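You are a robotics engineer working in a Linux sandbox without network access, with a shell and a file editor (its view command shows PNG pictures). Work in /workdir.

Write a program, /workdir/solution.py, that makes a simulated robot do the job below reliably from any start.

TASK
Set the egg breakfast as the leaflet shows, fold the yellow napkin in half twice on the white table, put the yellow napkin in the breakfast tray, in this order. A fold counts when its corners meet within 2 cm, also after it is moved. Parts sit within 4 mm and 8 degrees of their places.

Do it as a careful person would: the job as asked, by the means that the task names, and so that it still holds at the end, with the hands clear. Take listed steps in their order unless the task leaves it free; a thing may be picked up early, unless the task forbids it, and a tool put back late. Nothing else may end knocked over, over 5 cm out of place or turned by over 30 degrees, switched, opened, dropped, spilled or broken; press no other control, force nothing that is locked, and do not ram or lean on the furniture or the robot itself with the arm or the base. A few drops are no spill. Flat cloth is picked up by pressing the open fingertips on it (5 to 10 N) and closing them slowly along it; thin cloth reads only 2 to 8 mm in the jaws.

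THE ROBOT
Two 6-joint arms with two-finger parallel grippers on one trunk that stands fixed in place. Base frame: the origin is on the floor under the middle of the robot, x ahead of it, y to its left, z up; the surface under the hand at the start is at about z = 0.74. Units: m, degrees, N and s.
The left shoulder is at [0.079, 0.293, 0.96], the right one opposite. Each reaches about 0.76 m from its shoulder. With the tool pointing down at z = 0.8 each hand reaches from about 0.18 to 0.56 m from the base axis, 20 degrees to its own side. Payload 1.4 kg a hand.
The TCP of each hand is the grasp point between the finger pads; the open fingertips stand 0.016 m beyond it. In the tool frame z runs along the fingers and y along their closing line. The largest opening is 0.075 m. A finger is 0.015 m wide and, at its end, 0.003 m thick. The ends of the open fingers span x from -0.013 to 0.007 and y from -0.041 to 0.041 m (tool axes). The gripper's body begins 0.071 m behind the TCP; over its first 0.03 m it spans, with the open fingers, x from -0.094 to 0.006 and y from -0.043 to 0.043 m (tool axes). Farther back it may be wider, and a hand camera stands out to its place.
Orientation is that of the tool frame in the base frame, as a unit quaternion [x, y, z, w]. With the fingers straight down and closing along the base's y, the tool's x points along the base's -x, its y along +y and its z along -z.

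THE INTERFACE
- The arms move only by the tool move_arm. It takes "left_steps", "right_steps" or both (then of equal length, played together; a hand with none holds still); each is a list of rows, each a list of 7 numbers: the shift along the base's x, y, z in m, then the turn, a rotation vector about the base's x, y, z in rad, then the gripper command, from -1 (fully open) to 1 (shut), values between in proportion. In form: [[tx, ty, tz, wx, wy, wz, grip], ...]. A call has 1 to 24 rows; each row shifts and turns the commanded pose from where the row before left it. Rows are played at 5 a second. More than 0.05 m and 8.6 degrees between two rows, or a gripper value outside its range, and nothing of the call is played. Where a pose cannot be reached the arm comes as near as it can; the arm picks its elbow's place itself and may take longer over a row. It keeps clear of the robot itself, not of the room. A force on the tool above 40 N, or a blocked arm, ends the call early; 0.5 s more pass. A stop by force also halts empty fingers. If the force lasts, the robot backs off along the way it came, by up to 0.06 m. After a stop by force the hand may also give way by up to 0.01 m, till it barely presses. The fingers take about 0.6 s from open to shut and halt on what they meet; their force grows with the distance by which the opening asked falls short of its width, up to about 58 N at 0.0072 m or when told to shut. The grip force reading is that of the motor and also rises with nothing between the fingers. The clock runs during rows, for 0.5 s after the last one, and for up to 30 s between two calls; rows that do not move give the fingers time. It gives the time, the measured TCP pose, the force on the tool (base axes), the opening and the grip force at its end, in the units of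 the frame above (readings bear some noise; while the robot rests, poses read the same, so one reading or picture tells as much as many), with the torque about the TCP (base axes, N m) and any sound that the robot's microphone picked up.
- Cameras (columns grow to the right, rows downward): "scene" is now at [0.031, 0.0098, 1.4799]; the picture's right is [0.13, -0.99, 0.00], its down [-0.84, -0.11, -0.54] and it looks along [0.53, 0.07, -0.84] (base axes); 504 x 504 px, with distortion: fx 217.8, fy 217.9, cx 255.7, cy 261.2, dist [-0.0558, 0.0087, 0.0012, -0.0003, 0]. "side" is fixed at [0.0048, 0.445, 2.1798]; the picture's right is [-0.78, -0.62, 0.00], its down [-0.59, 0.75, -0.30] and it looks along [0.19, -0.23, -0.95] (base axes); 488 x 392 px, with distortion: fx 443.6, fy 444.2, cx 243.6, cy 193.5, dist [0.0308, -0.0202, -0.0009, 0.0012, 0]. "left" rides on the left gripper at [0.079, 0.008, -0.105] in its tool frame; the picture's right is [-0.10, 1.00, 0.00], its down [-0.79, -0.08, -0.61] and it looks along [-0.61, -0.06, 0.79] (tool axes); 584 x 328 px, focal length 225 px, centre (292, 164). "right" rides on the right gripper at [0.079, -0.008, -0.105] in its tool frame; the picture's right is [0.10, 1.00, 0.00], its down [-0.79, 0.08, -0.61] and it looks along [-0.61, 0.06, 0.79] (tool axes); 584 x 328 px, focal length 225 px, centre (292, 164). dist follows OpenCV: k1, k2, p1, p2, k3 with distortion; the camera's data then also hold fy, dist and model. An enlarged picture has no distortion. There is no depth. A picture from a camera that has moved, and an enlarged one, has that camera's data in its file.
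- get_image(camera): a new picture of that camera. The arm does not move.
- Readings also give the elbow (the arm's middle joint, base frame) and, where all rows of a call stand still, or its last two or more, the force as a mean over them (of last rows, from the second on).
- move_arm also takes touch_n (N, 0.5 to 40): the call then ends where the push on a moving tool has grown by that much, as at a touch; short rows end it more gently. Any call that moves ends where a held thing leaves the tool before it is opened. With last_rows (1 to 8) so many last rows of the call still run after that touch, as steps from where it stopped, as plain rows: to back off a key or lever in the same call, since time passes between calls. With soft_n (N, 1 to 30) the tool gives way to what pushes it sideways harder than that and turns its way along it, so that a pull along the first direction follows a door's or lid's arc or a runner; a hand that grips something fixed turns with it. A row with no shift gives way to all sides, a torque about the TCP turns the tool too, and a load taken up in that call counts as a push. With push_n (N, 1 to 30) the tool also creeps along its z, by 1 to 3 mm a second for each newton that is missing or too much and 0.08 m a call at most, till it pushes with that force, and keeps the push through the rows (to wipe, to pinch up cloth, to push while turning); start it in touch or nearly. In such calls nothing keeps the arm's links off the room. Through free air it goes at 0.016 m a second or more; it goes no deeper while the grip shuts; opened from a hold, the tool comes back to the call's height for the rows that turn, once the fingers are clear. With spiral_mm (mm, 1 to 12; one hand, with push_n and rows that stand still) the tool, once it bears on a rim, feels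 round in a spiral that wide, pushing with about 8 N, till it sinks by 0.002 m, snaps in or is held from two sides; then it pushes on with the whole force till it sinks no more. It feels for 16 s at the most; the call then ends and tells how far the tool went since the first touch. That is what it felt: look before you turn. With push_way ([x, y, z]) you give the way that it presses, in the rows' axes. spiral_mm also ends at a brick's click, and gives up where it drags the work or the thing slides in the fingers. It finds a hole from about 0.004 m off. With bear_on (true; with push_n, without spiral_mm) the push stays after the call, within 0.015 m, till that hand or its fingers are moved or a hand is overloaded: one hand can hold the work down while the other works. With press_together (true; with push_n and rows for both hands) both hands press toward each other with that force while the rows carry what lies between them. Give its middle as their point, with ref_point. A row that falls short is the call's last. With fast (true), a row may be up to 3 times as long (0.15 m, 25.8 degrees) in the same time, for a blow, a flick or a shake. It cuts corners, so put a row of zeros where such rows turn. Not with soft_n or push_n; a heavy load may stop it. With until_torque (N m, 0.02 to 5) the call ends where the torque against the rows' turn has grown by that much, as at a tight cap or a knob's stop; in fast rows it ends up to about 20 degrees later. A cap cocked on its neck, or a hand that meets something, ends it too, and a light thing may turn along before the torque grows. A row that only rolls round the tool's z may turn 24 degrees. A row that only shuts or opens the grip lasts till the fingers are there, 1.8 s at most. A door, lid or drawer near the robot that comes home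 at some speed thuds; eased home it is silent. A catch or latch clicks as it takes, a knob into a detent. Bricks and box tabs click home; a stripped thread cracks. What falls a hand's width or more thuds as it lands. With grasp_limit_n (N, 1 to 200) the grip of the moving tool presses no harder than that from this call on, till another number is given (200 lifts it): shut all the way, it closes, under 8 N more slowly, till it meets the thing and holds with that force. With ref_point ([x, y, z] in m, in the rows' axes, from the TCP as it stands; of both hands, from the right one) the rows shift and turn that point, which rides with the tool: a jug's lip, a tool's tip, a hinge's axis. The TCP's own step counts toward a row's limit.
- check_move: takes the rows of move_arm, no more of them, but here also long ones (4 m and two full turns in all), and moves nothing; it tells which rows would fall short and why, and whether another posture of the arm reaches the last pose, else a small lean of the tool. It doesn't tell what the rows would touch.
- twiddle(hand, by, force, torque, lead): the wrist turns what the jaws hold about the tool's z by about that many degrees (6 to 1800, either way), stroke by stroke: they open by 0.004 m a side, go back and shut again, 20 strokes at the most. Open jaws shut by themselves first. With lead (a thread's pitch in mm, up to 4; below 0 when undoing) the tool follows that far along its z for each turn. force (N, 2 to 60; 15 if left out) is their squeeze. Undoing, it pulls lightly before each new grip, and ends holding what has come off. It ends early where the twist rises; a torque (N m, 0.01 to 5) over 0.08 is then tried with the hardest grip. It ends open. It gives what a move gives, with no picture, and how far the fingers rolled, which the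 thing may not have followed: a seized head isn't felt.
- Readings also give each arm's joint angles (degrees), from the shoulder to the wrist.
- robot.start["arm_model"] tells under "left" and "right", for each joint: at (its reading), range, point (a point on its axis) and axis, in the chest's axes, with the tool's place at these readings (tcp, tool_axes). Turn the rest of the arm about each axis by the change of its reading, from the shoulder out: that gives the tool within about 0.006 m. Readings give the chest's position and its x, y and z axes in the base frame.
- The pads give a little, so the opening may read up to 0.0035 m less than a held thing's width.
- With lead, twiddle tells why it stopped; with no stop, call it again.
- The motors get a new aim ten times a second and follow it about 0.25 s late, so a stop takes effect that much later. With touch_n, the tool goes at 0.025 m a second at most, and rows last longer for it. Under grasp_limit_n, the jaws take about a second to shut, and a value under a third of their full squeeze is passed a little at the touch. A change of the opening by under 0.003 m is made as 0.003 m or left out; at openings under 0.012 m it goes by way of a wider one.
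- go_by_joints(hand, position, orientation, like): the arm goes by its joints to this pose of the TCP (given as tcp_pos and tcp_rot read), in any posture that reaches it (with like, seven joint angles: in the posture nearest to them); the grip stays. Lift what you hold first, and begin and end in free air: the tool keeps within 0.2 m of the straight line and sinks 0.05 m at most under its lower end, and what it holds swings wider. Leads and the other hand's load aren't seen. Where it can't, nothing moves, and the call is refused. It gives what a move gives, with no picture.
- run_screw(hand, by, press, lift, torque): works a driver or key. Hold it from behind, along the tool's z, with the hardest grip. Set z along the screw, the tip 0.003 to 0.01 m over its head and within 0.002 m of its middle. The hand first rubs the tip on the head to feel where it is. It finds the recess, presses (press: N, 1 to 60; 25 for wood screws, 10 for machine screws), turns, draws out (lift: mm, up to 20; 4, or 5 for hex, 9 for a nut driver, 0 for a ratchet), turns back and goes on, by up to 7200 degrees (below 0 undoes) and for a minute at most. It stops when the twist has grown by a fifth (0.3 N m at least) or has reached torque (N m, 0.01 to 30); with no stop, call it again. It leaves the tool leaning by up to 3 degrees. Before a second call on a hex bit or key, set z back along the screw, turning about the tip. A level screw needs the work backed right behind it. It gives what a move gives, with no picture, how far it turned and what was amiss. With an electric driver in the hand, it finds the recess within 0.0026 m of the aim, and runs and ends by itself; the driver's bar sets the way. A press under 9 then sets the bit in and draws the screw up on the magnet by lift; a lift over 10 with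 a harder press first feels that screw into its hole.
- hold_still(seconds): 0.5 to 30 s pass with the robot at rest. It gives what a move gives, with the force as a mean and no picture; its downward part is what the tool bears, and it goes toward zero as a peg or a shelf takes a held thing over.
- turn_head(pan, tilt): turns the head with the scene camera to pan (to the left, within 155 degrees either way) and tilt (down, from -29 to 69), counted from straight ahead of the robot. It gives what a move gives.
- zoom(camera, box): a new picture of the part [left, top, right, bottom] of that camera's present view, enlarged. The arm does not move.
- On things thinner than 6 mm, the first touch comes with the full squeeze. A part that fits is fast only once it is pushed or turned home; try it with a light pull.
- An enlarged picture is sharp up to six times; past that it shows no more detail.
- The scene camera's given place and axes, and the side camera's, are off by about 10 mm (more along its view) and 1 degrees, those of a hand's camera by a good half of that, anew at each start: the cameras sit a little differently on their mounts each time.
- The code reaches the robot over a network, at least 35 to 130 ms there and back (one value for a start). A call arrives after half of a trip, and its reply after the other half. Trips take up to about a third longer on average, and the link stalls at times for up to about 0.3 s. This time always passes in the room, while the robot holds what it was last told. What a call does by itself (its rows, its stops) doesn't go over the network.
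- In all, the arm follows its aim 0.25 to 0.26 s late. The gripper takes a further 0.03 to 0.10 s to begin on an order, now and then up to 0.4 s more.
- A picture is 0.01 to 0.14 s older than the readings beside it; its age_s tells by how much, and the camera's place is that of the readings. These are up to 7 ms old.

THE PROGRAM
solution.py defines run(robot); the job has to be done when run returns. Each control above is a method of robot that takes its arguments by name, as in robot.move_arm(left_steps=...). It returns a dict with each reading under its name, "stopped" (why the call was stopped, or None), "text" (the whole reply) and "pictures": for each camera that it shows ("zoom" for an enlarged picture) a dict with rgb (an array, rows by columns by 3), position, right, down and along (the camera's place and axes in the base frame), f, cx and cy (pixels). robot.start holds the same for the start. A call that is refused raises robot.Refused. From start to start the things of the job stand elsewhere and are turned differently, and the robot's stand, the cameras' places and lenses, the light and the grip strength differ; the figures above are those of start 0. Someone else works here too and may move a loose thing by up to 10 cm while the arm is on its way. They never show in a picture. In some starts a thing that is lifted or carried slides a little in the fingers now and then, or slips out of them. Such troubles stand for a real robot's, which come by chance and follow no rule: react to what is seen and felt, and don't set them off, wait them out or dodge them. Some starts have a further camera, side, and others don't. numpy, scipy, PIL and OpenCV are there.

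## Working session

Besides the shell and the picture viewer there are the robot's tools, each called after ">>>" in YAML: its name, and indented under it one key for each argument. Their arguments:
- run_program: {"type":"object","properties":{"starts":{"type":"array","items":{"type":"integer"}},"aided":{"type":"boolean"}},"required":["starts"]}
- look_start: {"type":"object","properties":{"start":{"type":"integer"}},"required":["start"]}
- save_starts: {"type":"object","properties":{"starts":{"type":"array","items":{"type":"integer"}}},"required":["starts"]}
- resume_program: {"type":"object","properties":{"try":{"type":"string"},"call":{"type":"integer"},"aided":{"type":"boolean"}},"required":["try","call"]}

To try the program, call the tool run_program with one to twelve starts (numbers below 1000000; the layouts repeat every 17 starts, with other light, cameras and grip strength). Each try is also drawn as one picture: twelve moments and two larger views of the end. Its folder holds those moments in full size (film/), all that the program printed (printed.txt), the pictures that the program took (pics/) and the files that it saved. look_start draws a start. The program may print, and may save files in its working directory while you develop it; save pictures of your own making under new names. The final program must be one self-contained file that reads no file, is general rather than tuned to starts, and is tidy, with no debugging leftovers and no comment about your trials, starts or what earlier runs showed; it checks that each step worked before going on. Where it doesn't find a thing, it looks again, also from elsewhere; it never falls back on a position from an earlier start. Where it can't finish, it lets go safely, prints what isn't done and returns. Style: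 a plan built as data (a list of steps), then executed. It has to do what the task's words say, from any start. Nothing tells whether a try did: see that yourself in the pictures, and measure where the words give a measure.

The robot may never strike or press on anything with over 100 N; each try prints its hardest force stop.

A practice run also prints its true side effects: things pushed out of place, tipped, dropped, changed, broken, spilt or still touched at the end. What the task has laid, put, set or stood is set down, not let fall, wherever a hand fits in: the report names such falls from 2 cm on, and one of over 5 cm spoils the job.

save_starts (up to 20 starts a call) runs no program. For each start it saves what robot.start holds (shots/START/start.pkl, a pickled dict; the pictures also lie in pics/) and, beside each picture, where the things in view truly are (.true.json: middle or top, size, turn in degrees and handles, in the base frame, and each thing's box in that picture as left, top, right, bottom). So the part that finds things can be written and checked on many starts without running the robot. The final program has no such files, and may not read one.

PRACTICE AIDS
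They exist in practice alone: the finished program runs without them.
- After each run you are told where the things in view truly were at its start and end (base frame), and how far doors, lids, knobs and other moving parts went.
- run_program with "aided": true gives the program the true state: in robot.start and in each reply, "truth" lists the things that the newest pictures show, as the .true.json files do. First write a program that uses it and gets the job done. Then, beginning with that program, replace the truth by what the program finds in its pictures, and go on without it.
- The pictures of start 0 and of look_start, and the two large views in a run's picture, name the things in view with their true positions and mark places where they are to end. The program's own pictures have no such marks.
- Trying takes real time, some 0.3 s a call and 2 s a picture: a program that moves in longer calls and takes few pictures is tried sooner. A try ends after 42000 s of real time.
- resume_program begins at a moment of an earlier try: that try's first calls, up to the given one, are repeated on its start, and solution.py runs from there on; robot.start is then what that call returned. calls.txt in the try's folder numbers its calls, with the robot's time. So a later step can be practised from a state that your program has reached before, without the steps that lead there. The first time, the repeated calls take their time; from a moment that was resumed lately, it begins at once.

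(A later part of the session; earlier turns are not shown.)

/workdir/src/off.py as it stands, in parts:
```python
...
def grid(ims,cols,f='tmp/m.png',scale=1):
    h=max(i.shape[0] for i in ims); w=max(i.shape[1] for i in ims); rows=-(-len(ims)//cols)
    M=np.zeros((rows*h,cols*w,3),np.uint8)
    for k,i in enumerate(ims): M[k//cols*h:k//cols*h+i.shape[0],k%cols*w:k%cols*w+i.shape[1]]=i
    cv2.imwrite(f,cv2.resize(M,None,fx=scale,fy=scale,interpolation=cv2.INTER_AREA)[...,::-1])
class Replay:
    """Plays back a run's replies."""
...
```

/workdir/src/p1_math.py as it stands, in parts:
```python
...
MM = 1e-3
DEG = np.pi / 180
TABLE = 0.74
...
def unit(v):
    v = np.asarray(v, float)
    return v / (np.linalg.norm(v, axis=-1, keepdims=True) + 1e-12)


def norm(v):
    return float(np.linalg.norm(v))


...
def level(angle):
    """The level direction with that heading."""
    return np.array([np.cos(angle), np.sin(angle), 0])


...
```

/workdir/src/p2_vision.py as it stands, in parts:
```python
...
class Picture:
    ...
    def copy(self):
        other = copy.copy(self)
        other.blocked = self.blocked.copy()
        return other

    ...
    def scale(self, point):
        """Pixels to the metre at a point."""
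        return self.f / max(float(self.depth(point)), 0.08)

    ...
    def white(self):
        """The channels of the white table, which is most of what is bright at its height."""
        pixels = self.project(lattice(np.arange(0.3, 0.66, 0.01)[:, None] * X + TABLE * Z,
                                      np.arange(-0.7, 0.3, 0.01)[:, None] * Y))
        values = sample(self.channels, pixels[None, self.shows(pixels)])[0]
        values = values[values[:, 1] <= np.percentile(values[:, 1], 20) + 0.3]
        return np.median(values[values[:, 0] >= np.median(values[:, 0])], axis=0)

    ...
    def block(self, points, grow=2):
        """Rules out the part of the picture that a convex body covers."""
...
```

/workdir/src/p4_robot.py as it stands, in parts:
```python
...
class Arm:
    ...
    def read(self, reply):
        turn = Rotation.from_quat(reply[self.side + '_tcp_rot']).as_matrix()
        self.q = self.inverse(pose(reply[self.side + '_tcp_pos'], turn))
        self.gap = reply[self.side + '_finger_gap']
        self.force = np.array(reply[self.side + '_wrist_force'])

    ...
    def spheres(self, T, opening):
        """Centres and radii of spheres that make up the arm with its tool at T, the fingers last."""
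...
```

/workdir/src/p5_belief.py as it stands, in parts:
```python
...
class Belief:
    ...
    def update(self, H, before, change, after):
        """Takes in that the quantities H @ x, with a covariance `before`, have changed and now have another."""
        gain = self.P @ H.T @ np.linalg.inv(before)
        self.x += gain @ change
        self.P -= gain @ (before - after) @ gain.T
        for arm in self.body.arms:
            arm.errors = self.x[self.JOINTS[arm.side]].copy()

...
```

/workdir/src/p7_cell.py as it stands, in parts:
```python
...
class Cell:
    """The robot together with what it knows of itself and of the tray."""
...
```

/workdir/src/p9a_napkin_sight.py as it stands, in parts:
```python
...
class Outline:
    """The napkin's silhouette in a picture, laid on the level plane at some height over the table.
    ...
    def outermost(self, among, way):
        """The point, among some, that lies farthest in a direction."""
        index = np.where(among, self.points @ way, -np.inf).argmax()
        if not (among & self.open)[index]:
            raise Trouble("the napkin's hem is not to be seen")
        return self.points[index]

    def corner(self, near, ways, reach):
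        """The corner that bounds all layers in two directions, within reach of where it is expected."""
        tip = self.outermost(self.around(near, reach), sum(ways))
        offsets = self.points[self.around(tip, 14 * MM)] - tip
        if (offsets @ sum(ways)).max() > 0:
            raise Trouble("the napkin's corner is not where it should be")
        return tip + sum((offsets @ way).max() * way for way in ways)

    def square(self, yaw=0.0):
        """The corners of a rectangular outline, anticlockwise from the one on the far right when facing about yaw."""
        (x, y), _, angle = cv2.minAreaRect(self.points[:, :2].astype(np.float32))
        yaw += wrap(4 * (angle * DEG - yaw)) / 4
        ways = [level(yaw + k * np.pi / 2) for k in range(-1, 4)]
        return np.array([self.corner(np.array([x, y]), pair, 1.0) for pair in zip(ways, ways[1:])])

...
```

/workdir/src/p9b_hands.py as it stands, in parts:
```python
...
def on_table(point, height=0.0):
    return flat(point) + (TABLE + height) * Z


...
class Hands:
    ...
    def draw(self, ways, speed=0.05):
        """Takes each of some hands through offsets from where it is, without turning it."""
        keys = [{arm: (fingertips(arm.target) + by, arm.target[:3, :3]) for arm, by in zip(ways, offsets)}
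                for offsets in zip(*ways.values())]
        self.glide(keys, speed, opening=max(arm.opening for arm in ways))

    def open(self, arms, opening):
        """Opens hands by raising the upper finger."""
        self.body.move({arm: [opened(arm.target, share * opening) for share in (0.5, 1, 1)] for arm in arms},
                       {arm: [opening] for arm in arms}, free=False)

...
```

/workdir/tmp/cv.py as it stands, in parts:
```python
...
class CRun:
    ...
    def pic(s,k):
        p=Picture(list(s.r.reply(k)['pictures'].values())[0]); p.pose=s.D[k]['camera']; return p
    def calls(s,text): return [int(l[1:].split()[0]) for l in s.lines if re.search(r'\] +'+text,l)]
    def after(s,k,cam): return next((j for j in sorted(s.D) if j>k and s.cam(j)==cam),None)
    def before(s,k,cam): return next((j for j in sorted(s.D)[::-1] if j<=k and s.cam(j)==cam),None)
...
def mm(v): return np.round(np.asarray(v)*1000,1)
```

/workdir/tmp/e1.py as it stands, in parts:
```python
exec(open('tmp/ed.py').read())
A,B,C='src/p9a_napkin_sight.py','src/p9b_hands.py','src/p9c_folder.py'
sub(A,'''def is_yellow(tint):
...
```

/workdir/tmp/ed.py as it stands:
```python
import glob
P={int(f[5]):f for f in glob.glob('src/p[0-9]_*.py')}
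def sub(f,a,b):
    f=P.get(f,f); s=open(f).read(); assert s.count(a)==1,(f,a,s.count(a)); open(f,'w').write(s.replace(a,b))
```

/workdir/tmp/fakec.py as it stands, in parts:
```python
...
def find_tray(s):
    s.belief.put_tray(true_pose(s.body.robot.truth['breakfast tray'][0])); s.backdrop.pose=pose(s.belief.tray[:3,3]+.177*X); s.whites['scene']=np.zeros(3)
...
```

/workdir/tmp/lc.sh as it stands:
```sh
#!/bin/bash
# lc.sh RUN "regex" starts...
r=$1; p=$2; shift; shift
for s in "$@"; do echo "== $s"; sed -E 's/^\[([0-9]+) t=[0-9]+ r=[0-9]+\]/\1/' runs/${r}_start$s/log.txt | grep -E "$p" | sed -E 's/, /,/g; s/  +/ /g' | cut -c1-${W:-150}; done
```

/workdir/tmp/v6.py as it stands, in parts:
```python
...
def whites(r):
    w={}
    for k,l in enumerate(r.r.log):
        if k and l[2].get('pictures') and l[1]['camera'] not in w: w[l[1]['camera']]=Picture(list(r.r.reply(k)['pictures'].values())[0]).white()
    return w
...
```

```bash
cd /workdir && tmp/lc.sh 029 "variant|raise hem|straddle|both|hang 0|insets|fold [03]|FOLD|fold again|PATT|jutting|grip|twirl|put in tray [23]|bed|ENDED|!!|off" 152 136 138
```

```text
== 152
0 variant tail 16 release 9 pat False
48 jutting 343 over 32 moved [-8,4] true [[683,-348,0],[706,9,0],[347,31,-8],[324,-326,0]]
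57 jutting 345 over 28 moved [0,4] true [[683,-349,0],[705,9,0],[348,27,-9],[324,-326,0]]
62 grip True hold [-21,20,-10] 
63 gripped [[681,-29,0],[702,330,0],[350,344,18],[322,-7,0]] L[366,325,10]g1.7
68 raise hem 0 [[679,-9,0],[539,295,11],[456,113,295],[319,-11,3]] L[471,104,279]g1.7
76 straddle 37 [38,-15,-24] 
77 both [[664,-17,0],[542,293,11],[456,113,296],[327,-7,1]] L[472,103,279]g1.7 R[349,31,18]g1.7
80 hang 0 [[347,-62,40],[310,278,29],[281,275,373],[274,-62,364]] L[298,265,357]g1.7 R[298,-27,352]g1.7
83 insets [19,34] tail 22 skew -3
85 fold 0 [[394,-82,0],[382,274,0],[548,282,200],[535,-67,182]] L[555,264,181]g1.7 R[558,-32,176]g1.7
101 fold 3 [[390,-85,0],[387,272,0],[397,272,23],[403,-72,44]] 3-0:[13,13,44] 2-1:[10,0,23] L[415,255,15]g1.7 R[411,-41,16]g1.7
112 FOLD 1 [[390,-83,0],[388,274,0],[390,272,1],[378,-68,10]] 3-0:[-12,15,10] 2-1:[2,-2,1] 
123 jutting 388 over 36 moved [-7,5] true [[386,-322,0],[387,33,-13],[390,35,-5],[374,-307,10]]
132 TROUBLE jutting the napkin's hem is not to be seen
144 jutting 392 over 33 moved [-2,5] true [[387,-325,0],[390,31,-9],[393,33,-2],[375,-310,11]]
154 jutting 395 over 26 moved [2,1] true [[387,-330,0],[394,26,-4],[396,26,1],[375,-315,11]]
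159 grip True hold [-16,19,-11] 
160 gripped [[387,-13,0],[398,341,15],[399,342,15],[375,3,11]] 3-0:[-12,16,11] 2-1:[1,1,0] L[411,324,11]g1.7
165 fold again 0 [[396,-24,0],[389,17,72],[390,17,72],[384,-12,10]] [[-7,41,72],[-6,41,72],[-12,12,10]] max 83 L[405,22,78]g1.7
169 fold again 1 [[396,-24,0],[402,-11,45],[403,-11,45],[384,-13,10]] [[6,13,45],[7,13,45],[-12,11,10]] max 47 L[418,-6,52]g1.7
173 fold again 2 [[396,-24,0],[400,-15,23],[401,-15,23],[384,-13,11]] [[4,9,23],[5,9,23],[-12,11,11]] max 25 L[415,-10,30]g1.7
177 fold again 3 [[394,-28,0],[395,-14,7],[406,-26,8],[382,-18,7]] [[1,14,7],[12,2,8],[-12,10,7]] max 25 L[399,-52,83]g9.5
180 FOLD 2 [[394,-28,0],[395,-14,7],[406,-26,8],[382,-18,7]] [[1,14,7],[12,2,8],[-12,10,7]] max 25 
190 twirl 0 [[375,160,0],[400,168,5],[384,156,6],[387,173,7]] [[25,8,5],[9,-4,6],[12,13,7]] max 27 L[472,86,63]g60.5
201 twirl 1 [[419,207,0],[441,202,5],[421,199,8],[435,213,7]] [[22,-5,5],[2,-8,8],[16,6,7]] max 23 L[480,94,59]g60.5
212 jutting 419 over 38 moved [-6,2] true [[418,34,-4],[440,29,2],[419,24,11],[434,40,2]]
216 grip True hold [-15,29,-15] 
217 gripped [[422,347,18],[442,346,13],[421,339,16],[436,354,17]] [[20,-1,-5],[-1,-8,-2],[14,7,-1]] max 22 L[434,326,15]g2.0
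227 off glide left [5,-6,13]
228 put in tray 2 [[370,-164,39],[388,-159,32],[370,-171,34],[381,-154,39]] [[18,5,-7],[0,-7,-5],[11,10,0]] max 22 L[382,-177,37]g2.0
232 put in tray 3 [[360,-157,13],[384,-156,20],[366,-164,19],[373,-145,18]] [[24,1,7],[6,-7,6],[13,12,5]] max 25 L[351,-142,98]g18.0
236 bed [[-82,-87,7],[-84,-63,14],[-76,-80,13],[-95,-74,12]]
== 136
0 variant tail 24 release 9 pat True
70 jutting 312 over 28 moved [-9,2] true [[671,-330,0],[675,28,-5],[315,30,-7],[311,-326,0]]
75 grip True hold [-20,20,-11] 
76 gripped [[671,186,0],[674,544,-5],[318,544,20],[311,188,0]] L[332,523,11]g1.5
81 raise hem 0 [[667,203,0],[500,487,2],[453,312,296],[307,184,3]] L[464,298,277]g1.5
89 straddle 37 [37,-11,-23] 
90 both [[653,192,0],[506,486,2],[453,312,296],[314,187,2]] L[464,298,278]g1.5 R[336,224,18]g1.5
94 hang 0 [[375,132,45],[335,468,31],[290,464,375],[308,138,348]] L[309,457,360]g1.5 R[331,166,354]g1.5
97 insets [20,25] tail 20 skew -4
99 fold 0 [[412,111,3],[364,462,0],[539,491,196],[549,140,185]] L[550,477,177]g1.5 R[568,173,183]g1.5
115 fold 3 [[410,110,0],[366,464,0],[382,467,22],[387,126,31]] 3-0:[-23,16,31] 2-1:[16,3,22] L[394,445,14]g1.5 R[400,159,14]g1.5
126 FOLD 1 [[410,110,0],[365,463,0],[364,465,3],[372,123,3]] 3-0:[-38,13,3] 2-1:[-1,2,3] 
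137 jutting 371 over 30 moved [-4,1] true [[411,-326,0],[367,26,-7],[364,30,1],[374,-313,3]]
141 grip True hold [-25,24,-14] 
142 gripped [[410,191,0],[371,540,22],[371,545,25],[373,203,3]] 3-0:[-37,12,3] 2-1:[0,5,3] L[396,522,14]g1.8
147 fold again 0 [[417,186,0],[374,233,77],[380,229,80],[379,195,3]] [[-43,47,77],[-37,43,80],[-38,9,3]] max 100 L[400,245,74]g1.8
151 fold again 1 [[417,186,0],[380,209,44],[386,204,47],[380,194,3]] [[-37,23,44],[-31,18,47],[-37,8,3]] max 62 L[406,222,43]g1.8
155 fold again 2 [[418,182,0],[377,207,25],[383,203,27],[379,189,3]] [[-41,25,25],[-35,21,27],[-39,7,3]] max 54 L[403,220,23]g1.8
159 fold again 3 [[418,181,0],[377,203,17],[384,194,19],[379,189,2]] [[-41,22,17],[-34,13,19],[-39,8,2]] max 50 L[387,177,80]g9.5
161 FOLD 2 [[418,181,0],[377,203,17],[384,194,19],[379,189,2]] [[-41,22,17],[-34,13,19],[-39,8,2]] max 50 
168 PATTED [[415,178,0],[371,197,9],[379,189,1],[377,185,0]] [[-44,19,9],[-36,11,1],[-38,7,0]] max 49 
177 twirl 0 [[384,375,0],[420,404,4],[406,401,1],[405,406,0]] [[36,29,4],[22,26,1],[21,31,0]] max 46 L[460,288,63]g60.0
188 jutting 391 over 34 moved [-21,-1] true [[383,6,0],[422,36,-2],[405,32,-5],[406,30,-21]]
193 grip True hold [-14,28,-14] 
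194 gripped [[383,524,0],[426,553,9],[409,548,14],[408,550,15]] [[43,29,9],[26,24,14],[25,26,15]] max 53 L[405,521,14]g1.5
205 put in tray 2 [[315,52,6],[461,-124,9],[351,77,30],[350,79,31]] 3-0:[35,27,25] L[346,55,30]g1.5
209 put in tray 3 [[315,52,6],[459,-123,7],[346,81,7],[343,88,6]] 3-0:[28,36,0] L[320,88,98]g17.5
212 bed [[-62,-99,0],[95,64,1],[-95,-72,1],[-101,-76,0]]
== 138
0 variant tail 32 release 9 pat False
70 jutting 342 over 32 moved [1,4] true [[682,-347,0],[706,10,0],[348,31,-13],[323,-322,0]]
79 jutting 342 over 28 moved [1,5] true [[682,-347,0],[704,11,0],[345,28,-6],[323,-322,0]]
83 grip True hold [-21,20,-9] 
84 gripped [[682,22,0],[703,380,0],[348,394,17],[322,45,0]] L[363,376,9]g1.8
89 raise hem 0 [[680,39,0],[541,343,8],[462,164,296],[321,39,3]] L[474,151,280]g1.8
95 straddle 37 [38,-14,-21] 
96 both [[663,28,0],[545,341,9],[462,163,296],[328,44,1]] L[474,151,281]g1.8 R[349,80,19]g1.8
99 hang 0 [[331,-8,29],[315,336,29],[283,328,374],[280,-15,351]] L[299,316,360]g1.8 R[300,23,356]g1.8
102 insets [19,32] tail 22 skew -3
104 fold 0 [[390,-30,0],[369,323,0],[552,335,196],[543,-19,171]] L[559,316,179]g1.8 R[560,15,178]g1.8
120 fold 3 [[381,-32,0],[380,322,0],[390,323,26],[397,-33,23]] 3-0:[16,-1,23] 2-1:[10,1,26] L[406,304,18]g1.8 R[412,8,19]g1.8
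131 FOLD 1 [[381,-32,0],[380,323,0],[378,326,1],[379,-30,0]] 3-0:[-2,2,0] 2-1:[-2,3,1] 
140 jutting 380 over 32 moved [4,4] true [[378,-327,0],[381,26,-8],[377,30,0],[375,-325,0]]
150 jutting 379 over 25 moved [-1,1] true [[378,-330,0],[381,22,-6],[376,24,2],[376,-329,0]]
154 grip True hold [-35,18,-13] 
155 gripped [[379,38,0],[385,387,20],[377,388,22],[376,39,0]] 3-0:[-3,1,0] 2-1:[-8,1,2] L[414,374,13]g1.8
160 fold again 0 [[379,41,0],[380,63,70],[374,58,62],[378,40,1]] [[1,22,70],[-5,17,62],[-1,-1,1]] max 73 L[411,68,74]g1.8
164 fold again 1 [[379,40,0],[389,49,39],[385,40,29],[378,39,1]] [[10,9,39],[6,0,29],[-1,-1,1]] max 41 L[420,53,44]g1.8
168 fold again 2 [[379,38,0],[384,46,17],[388,33,7],[376,37,1]] [[5,8,17],[9,-5,7],[-3,-1,1]] max 20 L[414,51,22]g1.8
172 fold again 3 [[376,31,0],[376,40,10],[386,24,5],[373,30,1]] [[0,9,10],[10,-7,5],[-3,-1,1]] max 20 L[400,10,82]g9.5
175 FOLD 2 [[376,31,0],[376,40,10],[386,24,5],[373,30,1]] [[0,9,10],[10,-7,5],[-3,-1,1]] max 20 
185 twirl 0 [[397,214,0],[406,210,8],[388,207,5],[397,217,1]] [[9,-4,8],[-9,-7,5],[0,3,1]] max 18 L[455,107,62]g59.5
196 jutting 397 over 34 moved [-1,-2] true [[397,30,-7],[408,29,6],[389,25,5],[397,32,-8]]
201 grip True hold [-13,27,-15] 
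202 gripped [[401,395,19],[410,396,17],[391,389,20],[401,398,20]] [[9,1,-2],[-10,-6,1],[0,3,1]] max 20 L[409,374,15]g1.8
212 off glide left [7,-9,13]
213 put in tray 2 [[386,-101,40],[394,-97,37],[379,-111,40],[386,-99,41]] [[8,4,-3],[-7,-10,0],[0,2,1]] max 21 L[398,-117,38]g1.8
217 put in tray 3 [[376,-94,6],[386,-95,13],[370,-105,10],[373,-92,8]] [[10,-1,7],[-6,-11,4],[-3,2,2]] max 19 L[362,-87,98]g17.8
221 bed [[-88,-85,0],[-85,-75,7],[-78,-92,4],[-90,-87,2]]
```

```bash
cd /workdir && python3 tmp/lab.py 029 0.62 4 "raise hem 0,both,hang 0,fold 0" 145 149 136 142 && echo ok
```

```text
ok
```

View /workdir/tmp/m.png

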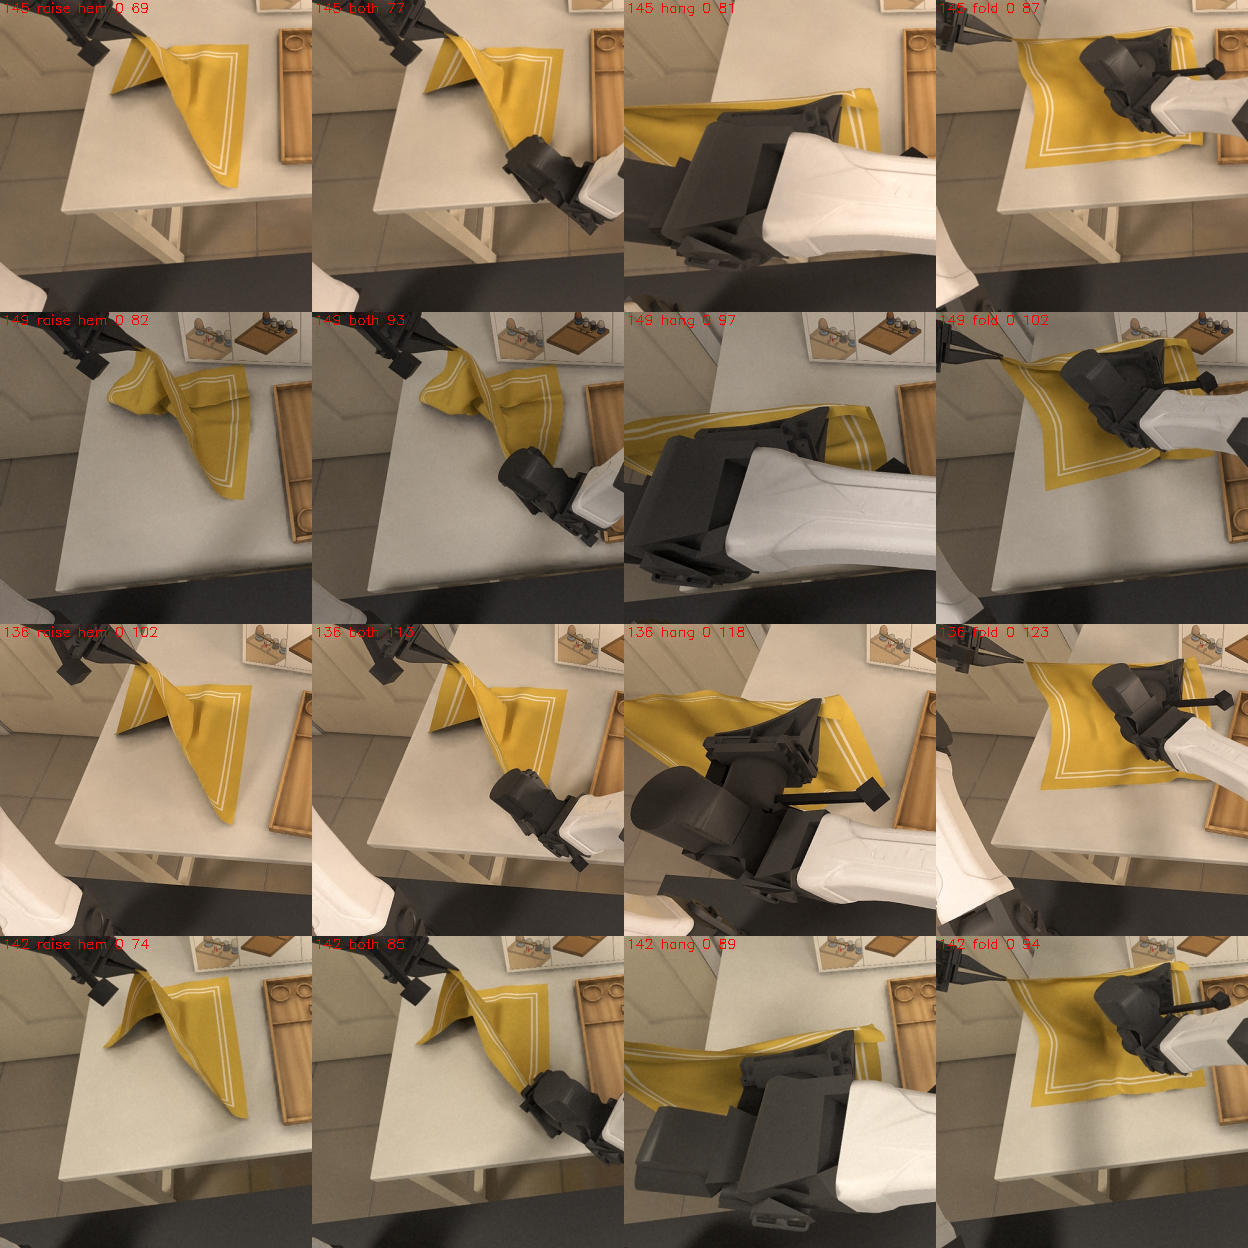

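```bash
cd /workdir && python3 tmp/lab.py 029 0.55 4 "hang 0+R,fold 1+R,fold 2+R,FOLD 1" 145 149 136 150 137 && echo ok; tmp/lc.sh 029 "corner|sight right|fold [012]" 145 149 136 150 | grep -v raise | cut -c1-130
```

```text
ok
== 145
50 corner moved [-13,-11] err [7,-6]
55 corner moved [-3,1] err [6,-2]
68 fold 0 [[420,32,0],[378,383,0],[548,380,197],[542,31,165]] L[559,362,179]g1.7 R[559,75,182]g1.7
69 corner moved [20,-5] err [7,-7]
70 corner HIDDEN moved [0,0] err [-55,3]
72 fold 1 [[420,32,0],[375,383,0],[412,378,83],[395,26,67]] 3-0:[-25,-6,67] 2-1:[37,-5,83] L[427,358,70]g1.7 R[411,77,75]g1.7
76 sight right HIDDEN moved [0,0,0] err [-55,3] z 1
78 fold 2 [[418,32,0],[375,383,0],[397,383,51],[386,26,51]] 3-0:[-32,-6,51] 2-1:[22,0,51] L[413,363,41]g1.7 R[396,79,48]g1.7
82 sight right HIDDEN moved [0,0,0] err [-53,3] z 1
== 149
61 corner moved [-17,-25] err [-2,0]
66 corner moved [-17,4] err [-2,2]
81 fold 0 [[416,19,0],[374,347,0],[546,378,197],[549,40,165]] L[556,359,179]g1.7 R[558,87,181]g1.7
82 corner moved [7,-30] err [-2,-2]
83 corner HIDDEN moved [0,0] err [-51,26]
85 fold 1 [[417,18,0],[378,348,0],[399,346,82],[400,42,59]] 3-0:[-17,24,59] 2-1:[21,-2,82] L[412,328,69]g1.7 R[410,88,74]g1.7
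89 sight right HIDDEN moved [0,0,0] err [-52,27] z 1
91 fold 2 [[417,17,0],[378,349,0],[398,350,51],[386,42,31]] 3-0:[-31,25,31] 2-1:[20,1,51] L[414,332,41]g1.7 R[397,88,45]g1.7
95 sight right HIDDEN moved [0,0,0] err [-21,3] z 1
== 136
78 corner moved [-13,-5] err [6,-1]
83 corner moved [-2,-3] err [8,0]
99 fold 0 [[412,111,3],[364,462,0],[539,491,196],[549,140,185]] L[550,477,177]g1.5 R[568,173,183]g1.5
100 corner moved [21,-25] err [9,-4]
101 corner HIDDEN moved [0,0] err [-35,20]
103 fold 1 [[410,109,3],[366,461,0],[406,464,80],[403,125,84]] 3-0:[-7,16,81] 2-1:[40,3,80] L[416,442,68]g1.5 R[420,157,72]g1.5
107 sight right HIDDEN moved [0,0,0] err [-33,22] z 1
109 fold 2 [[410,109,5],[366,461,0],[387,465,48],[391,125,58]] 3-0:[-19,16,53] 2-1:[21,4,48] L[399,442,38]g1.5 R[407,157,42]g1.5
113 sight right HIDDEN moved [0,0,0] err [-33,22] z 1
144 corner moved [5,0] err [6,-1]
== 150
71 corner moved [-37,-3] err [-1,-3]
76 corner moved [-2,-3] err [1,-1]
91 fold 0 [[411,92,0],[374,437,0],[534,446,180],[541,96,170]] L[552,430,171]g1.5 R[567,124,178]g1.5
92 corner moved [15,-6] err [-6,-6]
93 corner moved [17,4] err [-16,-2]
95 fold 1 [[414,93,0],[359,437,0],[401,436,83],[411,89,71]] 3-0:[-3,-4,71] 2-1:[42,-1,83] L[413,413,69]g1.5 R[438,118,73]g1.5
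99 sight right moved [17,7,4] err [-2,4] z 5
101 fold 2 [[414,93,0],[360,437,0],[387,443,51],[415,94,51]] 3-0:[1,1,51] 2-1:[27,6,51] L[401,420,39]g1.5 R[441,124,49]g1.5
105 sight right moved [1,1,-1] err [-1,5] z 5
```

View /workdir/tmp/m.png

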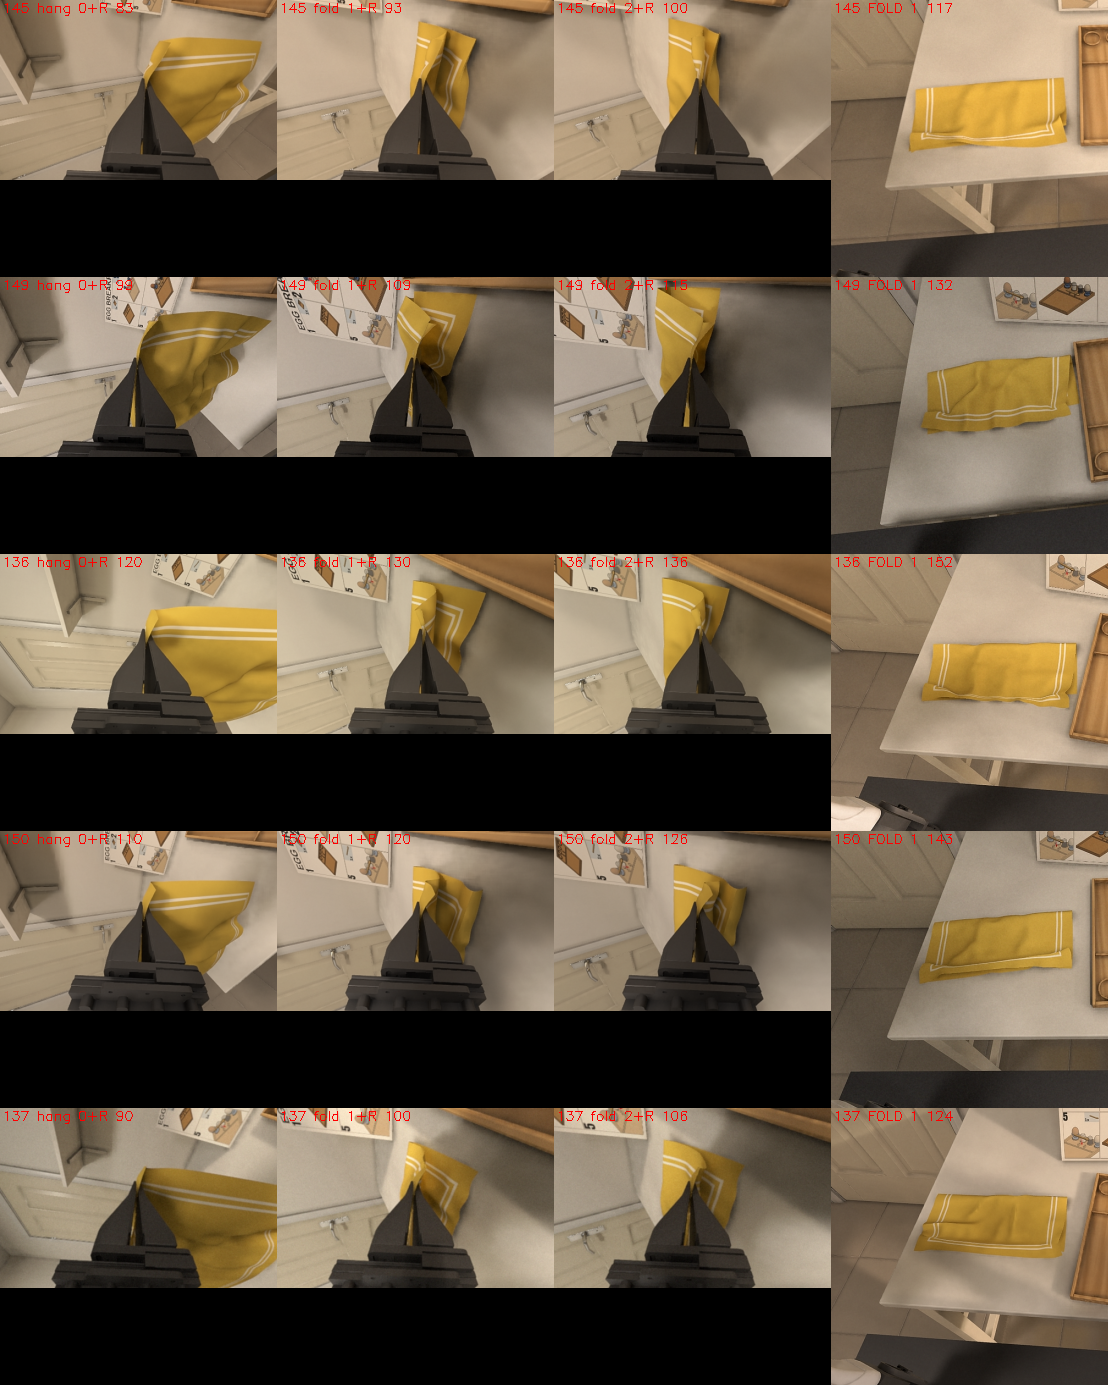

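```bash
cd /workdir && cat tmp/cv.py; tmp/lc.sh 029 "." 140 | head -24; tmp/lc.sh 029 "." 142 | sed -n '/FOLD 1/,$p' | cut -c1-130
```

```text
exec(open('src/off.py').read()); sys.path.insert(0,'tmp')
from stg import stages,get
import re
XY={0:(256,510),1:(256,510),8:(256,510),2:(306,360),3:(306,460),4:(206,460),11:(206,460),5:(256,410),7:(256,410),12:(256,410),6:(256,360),9:(306,410),10:(306,310),13:(206,410),15:(206,410),14:(256,460),16:(256,310)}
class CRun:
    def __init__(s,run,start):
        s.d=f'runs/{run}_start{start}'; s.r=Replay(s.d); s.D={x['call']:x for x in pickle.load(open(s.d+'/data.pkl','rb'))}; s.S=stages(s.d); s.lines=open(s.d+'/log.txt').read().split('\n'); s.near,s.left=np.array(XY[start%17])*MM
    def cam(s,k): l=s.r.log[k]; return l[1]['camera']
    def pic(s,k):
        p=Picture(list(s.r.reply(k)['pictures'].values())[0]); p.pose=s.D[k]['camera']; return p
    def calls(s,text): return [int(l[1:].split()[0]) for l in s.lines if re.search(r'\] +'+text,l)]
    def after(s,k,cam): return next((j for j in sorted(s.D) if j>k and s.cam(j)==cam),None)
    def before(s,k,cam): return next((j for j in sorted(s.D)[::-1] if j<=k and s.cam(j)==cam),None)
    def at(s,lab,n=0): h=get(s.S,lab,n); return h and h[1]
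STARTS=(34,35,36,37,38,39,40,43,44,47,48,50)
def mm(v): return np.round(np.asarray(v)*1000,1)
== 140
0 variant tail 32 release 14 pat True
10 calib 3
18 calib 3
20 survey [348,357] 6 [[4,-5],[10,-8],[12,-3],[6,1]] seen [[607,104,0],[567,456,0],[210,412,0],[249,64,0]] 
21 survey [348,357] 6 [[4,-5],[10,-8],[12,-3],[6,1]] seen [[607,104,0],[567,456,0],[210,412,0],[249,64,0]] 
25 felt [0. 1. 0.] [ 0.1 -4.7 -0.3]
26 edges 11 -3 
28 survey [348,357] 6 [[4,-5],[10,-8],[12,-3],[6,1]] seen [[607,104,0],[567,456,0],[210,412,0],[249,64,0]] 
31 felt [0. 0. 1.] [0. 0. 0.5]
33 stroke [454,273] [101,29] did [99,29] 
34 bring 0 [[677,114,0],[672,474,0],[314,442,0],[317,130,0]] L[554,304,57]g0.0
36 survey [335,356] 0 [[4,-6],[10,-9],[13,-2],[8,-2]] seen [[677,114,0],[672,474,0],[314,442,0],[317,130,0]] 
40 felt [0. 0. 1.] [ 0.1 -0. 3. ]
42 stroke [387,387] [0,49] did [-1,49] 
43 present 0 [[670,145,0],[679,482,-1],[321,497,-14],[310,151,0]] L[386,437,59]g0.0
45 jutting 322 over 30 moved [-5,2] true [[670,-320,0],[679,17,-1],[321,32,-14],[310,-314,0]]
49 grip True hold [-22,22,-12] 
50 gripped [[670,145,0],[679,482,-1],[324,498,21],[310,151,0]] L[344,473,12]g1.6
52 corner moved [-2,-34] err [8,-2]
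54 raise hem 0 [[670,148,0],[523,447,0],[430,260,267],[310,145,0]] L[446,246,244]g1.6
56 corner moved [0,-4] err [8,0]
65 corner moved [-3,2] err [7,0]
74 corner moved [0,0] err [7,0]
102 FOLD 1 [[377,-30,0],[377,322,0],[380,319,1],[371,-28,1]] 3-0:[-6,2,1] 2-1:[3,-3,1] 
103 survey [349,166] 1 [[160,1],[161,0],[-3,-3],[-1,-5]] seen [[377,-30,0],[377,322,0],[380,319,1],[371,-28,1]] 3-0:[-6,2,1] 2-1:[
107 felt [0. 0. 1.] [-0. 0. 2.3]
109 stroke [431,265] [0,77] did [0,76] 
110 present 1 [[374,42,0],[377,394,-6],[378,392,-4],[368,44,1]] 3-0:[-6,2,1] 2-1:[1,-2,2] L[433,341,61]g0.0
112 TROUBLE jutting the napkin's hem is not to be seen
112 TROUBLE present the napkin's hem is not to be seen
114 survey [349,168] 1 [[160,0],[164,1],[-3,-5],[-2,-4]] seen [[374,42,0],[377,394,-6],[378,392,-4],[368,44,1]] 3-0:[-6,2,1] 2-1:[
119 felt [0. 0. 1.] [ 0. -0. 0.4]
121 stroke [429,335] [0,7] did [0,6] 
122 present 2 [[373,48,0],[379,398,-10],[380,397,-9],[368,50,1]] 3-0:[-5,2,1] 2-1:[1,-1,1] L[432,341,60]g0.0
124 TROUBLE jutting the napkin's hem is not to be seen
124 TROUBLE present the napkin's hem is not to be seen
126 survey [348,168] 1 [[160,-1],[164,-1],[-4,-7],[-3,-4]] seen [[373,48,0],[379,398,-10],[380,397,-9],[368,50,1]] 3-0:[-5,2,1] 2-
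128 TROUBLE jutting the napkin's hem is not to be seen
128 TROUBLE present the napkin's hem is not to be seen
128 TROUBLE take the napkin cannot be gripped
128 ENDED the napkin cannot be gripped
```

```bash
cd /workdir && cat > tmp/v9.py <<'E'
exec(open('tmp/cv.py').read())
ims=[]
for s,k in ((142,112),(145,106),(149,118),(150,129),(137,163),(152,132),(139,118),(141,108),(138,140)):
    r=CRun('029',s); k=r.before(k,'left'); p=r.pic(k); K=r.D[k]['K']; im=p.rgb.copy()
    draw(p,K,(255,0,0),1,im); e=r.D[k]['left']; draw(p,np.array([[x,e,TABLE] for x in np.arange(.3,.5,.01)]),(0,0,255),1,im)
    cv2.putText(im,f'{s} {k} eye {mm(p.eye-on_table(K[2])).round()}',(4,14),0,.5,(255,0,0)); ims.append(im)
grid(ims,3,scale=.8)
E
python3 tmp/v9.py && echo ok
```

```text
ok
```

View /workdir/tmp/m.png

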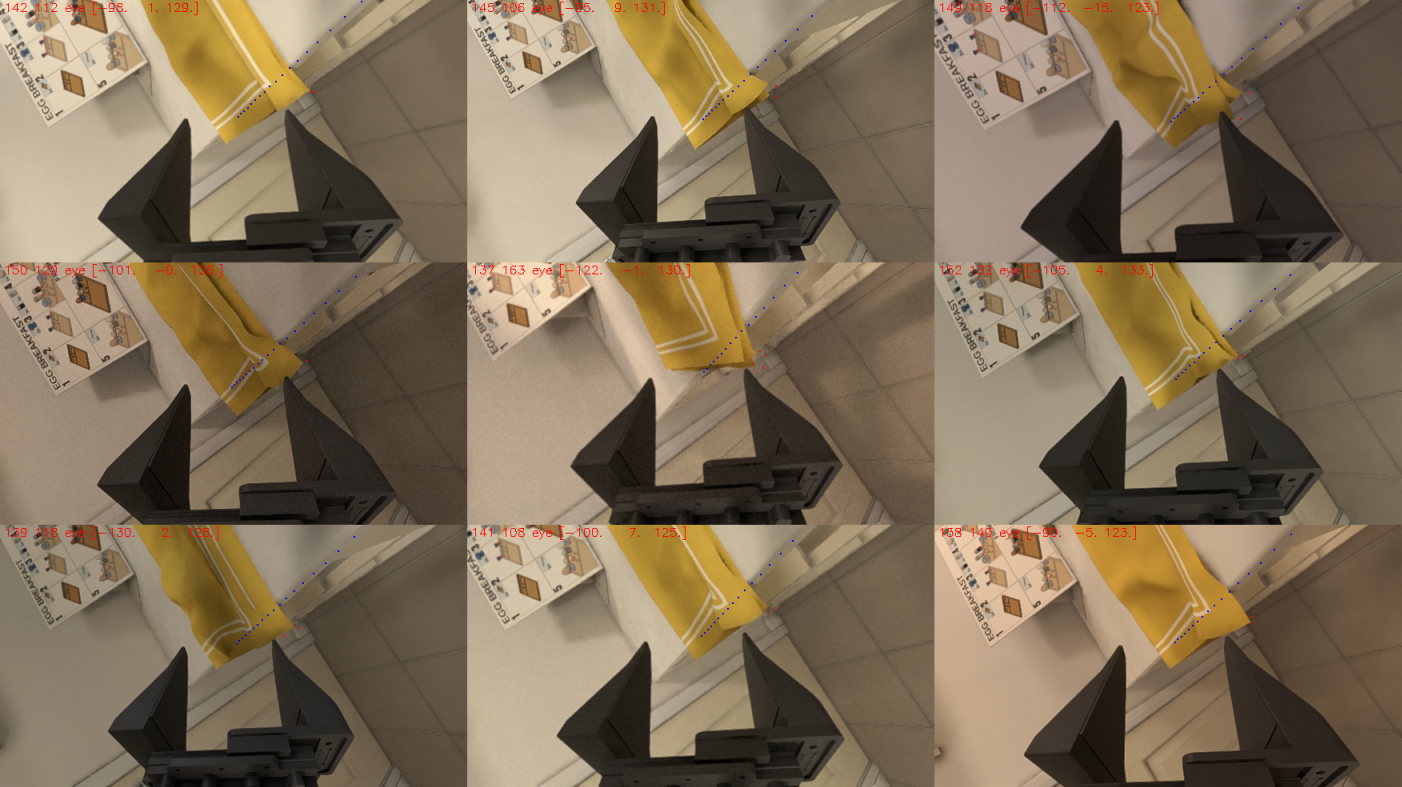

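```bash
cd /workdir && cat tmp/ov.py | head -30; python3 tmp/ov.py 029 55 2.8 4 "137,141,152,139:FOLD 1,fold again 0+L,fold again 1+L,FOLD 2:03" && echo ok
```

```text
# python3 tmp/ov.py RUN half scale cols start:label[+L|+R|<L]:corner ...   crop round a true corner, with true corners drawn
exec(open('tmp/cv.py').read())
run,half,scale,cols=sys.argv[1],int(sys.argv[2]),float(sys.argv[3]),int(sys.argv[4]); ims=[]; R={}
for spec in sys.argv[5:]:
  ss,labs,i=spec.split(':')
  for s in ss.split(','):
   for lab in labs.split(','):
    r=R.setdefault(s,None) or CRun(run,int(s)); R[s]=r
    m=re.match(r'([^+<]+)(?:([+<])([LRS]))?$',lab); name,way,hand=m.groups(); hit=r.calls(re.escape(name)+r' \[\[') or r.calls(re.escape(name))
    im=np.zeros((int(2*half*scale),)*2+(3,),np.uint8)
    if hit:
        k=hit[0]
        if hand: k=(r.after if way=='+' else r.before)(k,dict(L='left',R='right',S='scene')[hand])
        if k in r.D:
            p=r.pic(k); K=r.D[k]['K']; px=p.project(K); c=px[[int(j) for j in i]].mean(0)
            M=np.array([[scale,0,(half-c[0])*scale],[0,scale,(half-c[1])*scale]]); im=cv2.warpAffine(p.rgb[...,::-1].copy(),M,im.shape[:2],flags=cv2.INTER_CUBIC)
            for j,q in enumerate(px):
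                q=tuple(int(v) for v in M@np.r_[q,1]); cv2.circle(im,q,3,[(0,0,255),(255,0,0),(0,160,0),(255,0,255)][j],1); cv2.putText(im,str(j),(q[0]+4,q[1]-3),0,.4,[(0,0,255),(255,0,0),(0,160,0),(255,0,255)][j],1)
    cv2.putText(im,f'{s} {lab}',(2,12),0,.45,(0,0,255),1); ims.append(im)
while len(ims)%cols: ims.append(0*ims[0])
cv2.imwrite('tmp/m.png',np.vstack([np.hstack(ims[i:i+cols]) for i in range(0,len(ims),cols)]))
ok
```

View /workdir/tmp/m.png

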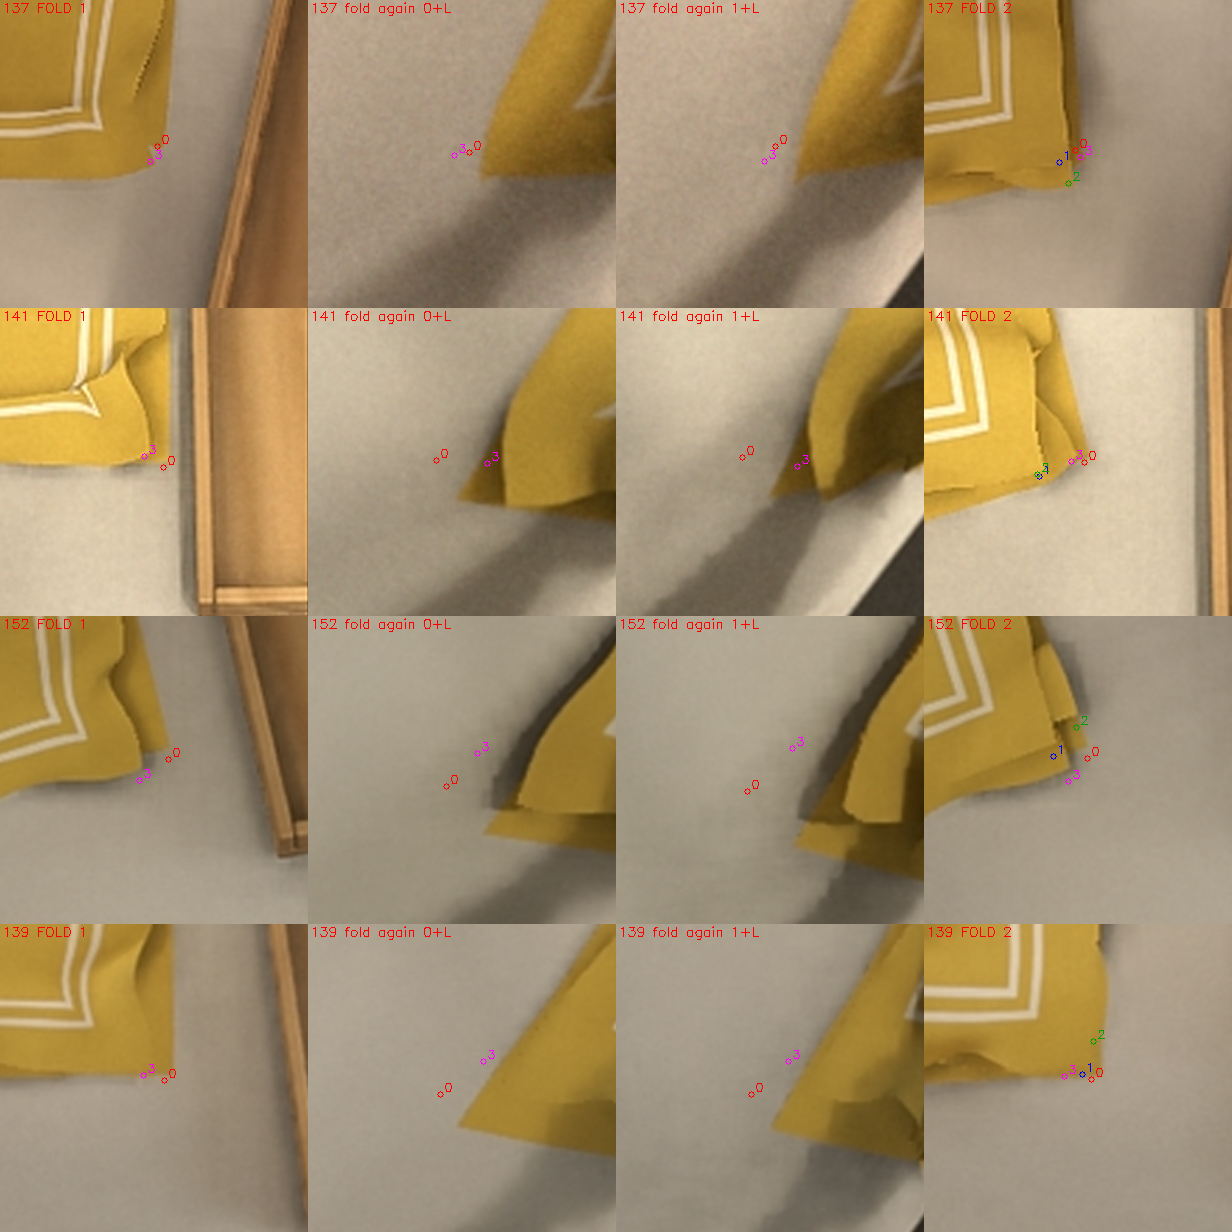

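```bash
cd /workdir && cat > tmp/e2.py <<'E'
exec(open('tmp/ed.py').read())
A,B,C='src/p9a_napkin_sight.py','src/p9b_hands.py','src/p9c_folder.py'
sub(A,'''    def square(self, yaw=0.0):''','''    def hem_end(self, corner, way, outward):
        """Where the hem ends that runs from a corner about that way, judged by as much of it as is seen."""
        points, along = [corner], unit(way)
        for share in np.arange(0.3, 1, 0.08):
            offsets = self.points - corner - share * way
            with suppress(Trouble):
                points.append(self.outermost((np.abs(offsets @ along) < 6 * MM) & (np.abs(offsets @ outward) < 0.06 * share + 0.01), outward))
        offsets = np.array(points[:1] + points[1:][-4:]) - corner
        return corner + way + outward * norm(way) * (offsets @ along) @ (offsets @ outward) / ((offsets @ along) @ (offsets @ along) + MM ** 2)

    def square(self, yaw=0.0):''')
E
python3 tmp/e2.py; cat > tmp/v10.py <<'E'
exec(open('tmp/cv.py').read())
def I(v): return np.round(np.asarray(v)*1000).astype(int).tolist()
for run,S in (('029',(136,137,138,139,141,142,145,149,150,152)),('028',(120,122,125))):
  for s in S:
    r=CRun(run,s); k=r.calls(r'fold 0 \[\[')[0]; k=r.after(k,'scene'); p=r.pic(k); D=r.D[k]; K=D['K']
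    rr=Replay(r.d); c=Cell(rr); rr.k=1; c.find_tray() if s!=125 else c.whites.update(scene=r.pic(r.after(31,'scene')).white())
    for a,T,g in zip(c.body.arms,D['arms'],D['gaps']):
        for ce,ra in zip(*a.spheres(T,g)): p.block(np.tile(ce,(3,1)),ra*p.scale(ce))
    o=Outline(p,c.whites['scene'],2*MM); yaw=4*DEG*(D['left']>.448); ah,le=level(yaw),level(yaw+np.pi/2)
    L=o.corner(K[1],(-ah,le),.06); E=o.hem_end(L,-.35*le,-ah)
    try: R=I((o.corner(E,(-ah,-le),.04)-K[0])[:2])
    except Trouble: R='hidden'
    print(s,'K0-K1',I((K[0]-K[1])[:2]),'L err',I((L-K[1])[:2]),'end err',I((E-K[0])[:2]),'corner',R)
E
python3 tmp/v10.py
```

```text
Traceback (most recent call last):
  File "/workdir/tmp/v10.py", line 6, in <module>
    rr=Replay(r.d); c=Cell(rr); rr.k=1; c.find_tray() if s!=125 else c.whites.update(scene=r.pic(r.after(31,'scene')).white())
                                        ~~~~~~~~~~~^^
  File "<string>", line 1265, in find_tray
  File "<string>", line 1059, in look
  File "<string>", line 981, in picture
  File "<string>", line 36, in call
Replay.End: replay ends at 2: zoom
```

```bash
cd /workdir && sed -i "s/rr.k=1; c.find_tray() if s!=125 else c.whites.update(scene=r.pic(r.after(31,'scene')).white())/rr.k=[j for j,l in enumerate(rr.log) if l[0]=='zoom'][0]-1; c.whites['scene']=c.belief.look(None,box(0.22,0.72,-0.6,0.45)).white()/" tmp/v10.py && python3 tmp/v10.py
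```

```text
Traceback (most recent call last):
  File "/workdir/tmp/v10.py", line 10, in <module>
    L=o.corner(K[1],(-ah,le),.06); E=o.hem_end(L,-.35*le,-ah)
                                     ~~~~~~~~~^^^^^^^^^^^^^^^
  File "<string>", line 1869, in hem_end
ValueError: operands could not be broadcast together with shapes (3,) (5,) 
```

```bash
cd /workdir && python3 - <<'E'
exec(open('tmp/ed.py').read())
A='src/p9a_napkin_sight.py'
sub(A,'''        offsets = np.array(points[:1] + points[1:][-4:]) - corner
        return corner + way + outward * norm(way) * (offsets @ along) @ (offsets @ outward) / ((offsets @ along) @ (offsets @ along) + MM ** 2)
''','''        offsets = np.array(points[-5:]) - corner
        return corner + way + outward * (np.polyval(np.polyfit(offsets @ along, offsets @ outward, 1), norm(way)) if len(points) > 2 else 0)
''')
E
python3 tmp/v10.py
```

```text
136 K0-K1 [48, -351] L err [9, -4] end err [11, 0] corner hidden
137 K0-K1 [23, -349] L err [-2, -4] end err [2, -4] corner hidden
138 K0-K1 [21, -353] L err [0, -4] end err [4, -1] corner [3, -3]
139 K0-K1 [-11, -349] L err [-1, 5] end err [4, 3] corner hidden
141 K0-K1 [15, -356] L err [4, -2] end err [4, 4] corner [2, -3]
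142 K0-K1 [2, -348] L err [0, -7] end err [0, -9] corner [0, -3]
145 K0-K1 [42, -351] L err [7, -7] end err [-10, -6] corner hidden
149 K0-K1 [42, -328] L err [-2, -2] end err [10, -24] corner hidden
150 K0-K1 [37, -345] L err [-6, -6] end err [-11, -9] corner [-16, -2]
152 K0-K1 [12, -355] L err [7, -4] end err [8, 1] corner [4, -1]
120 K0-K1 [2, -349] L err [-15, -1] end err [4, -1] corner hidden
122 K0-K1 [-42, -322] L err [-15, -2] end err [18, -32] corner [5, -4]
125 K0-K1 [7, -352] L err [1, 0] end err [0, 2] corner [2, -1]
```

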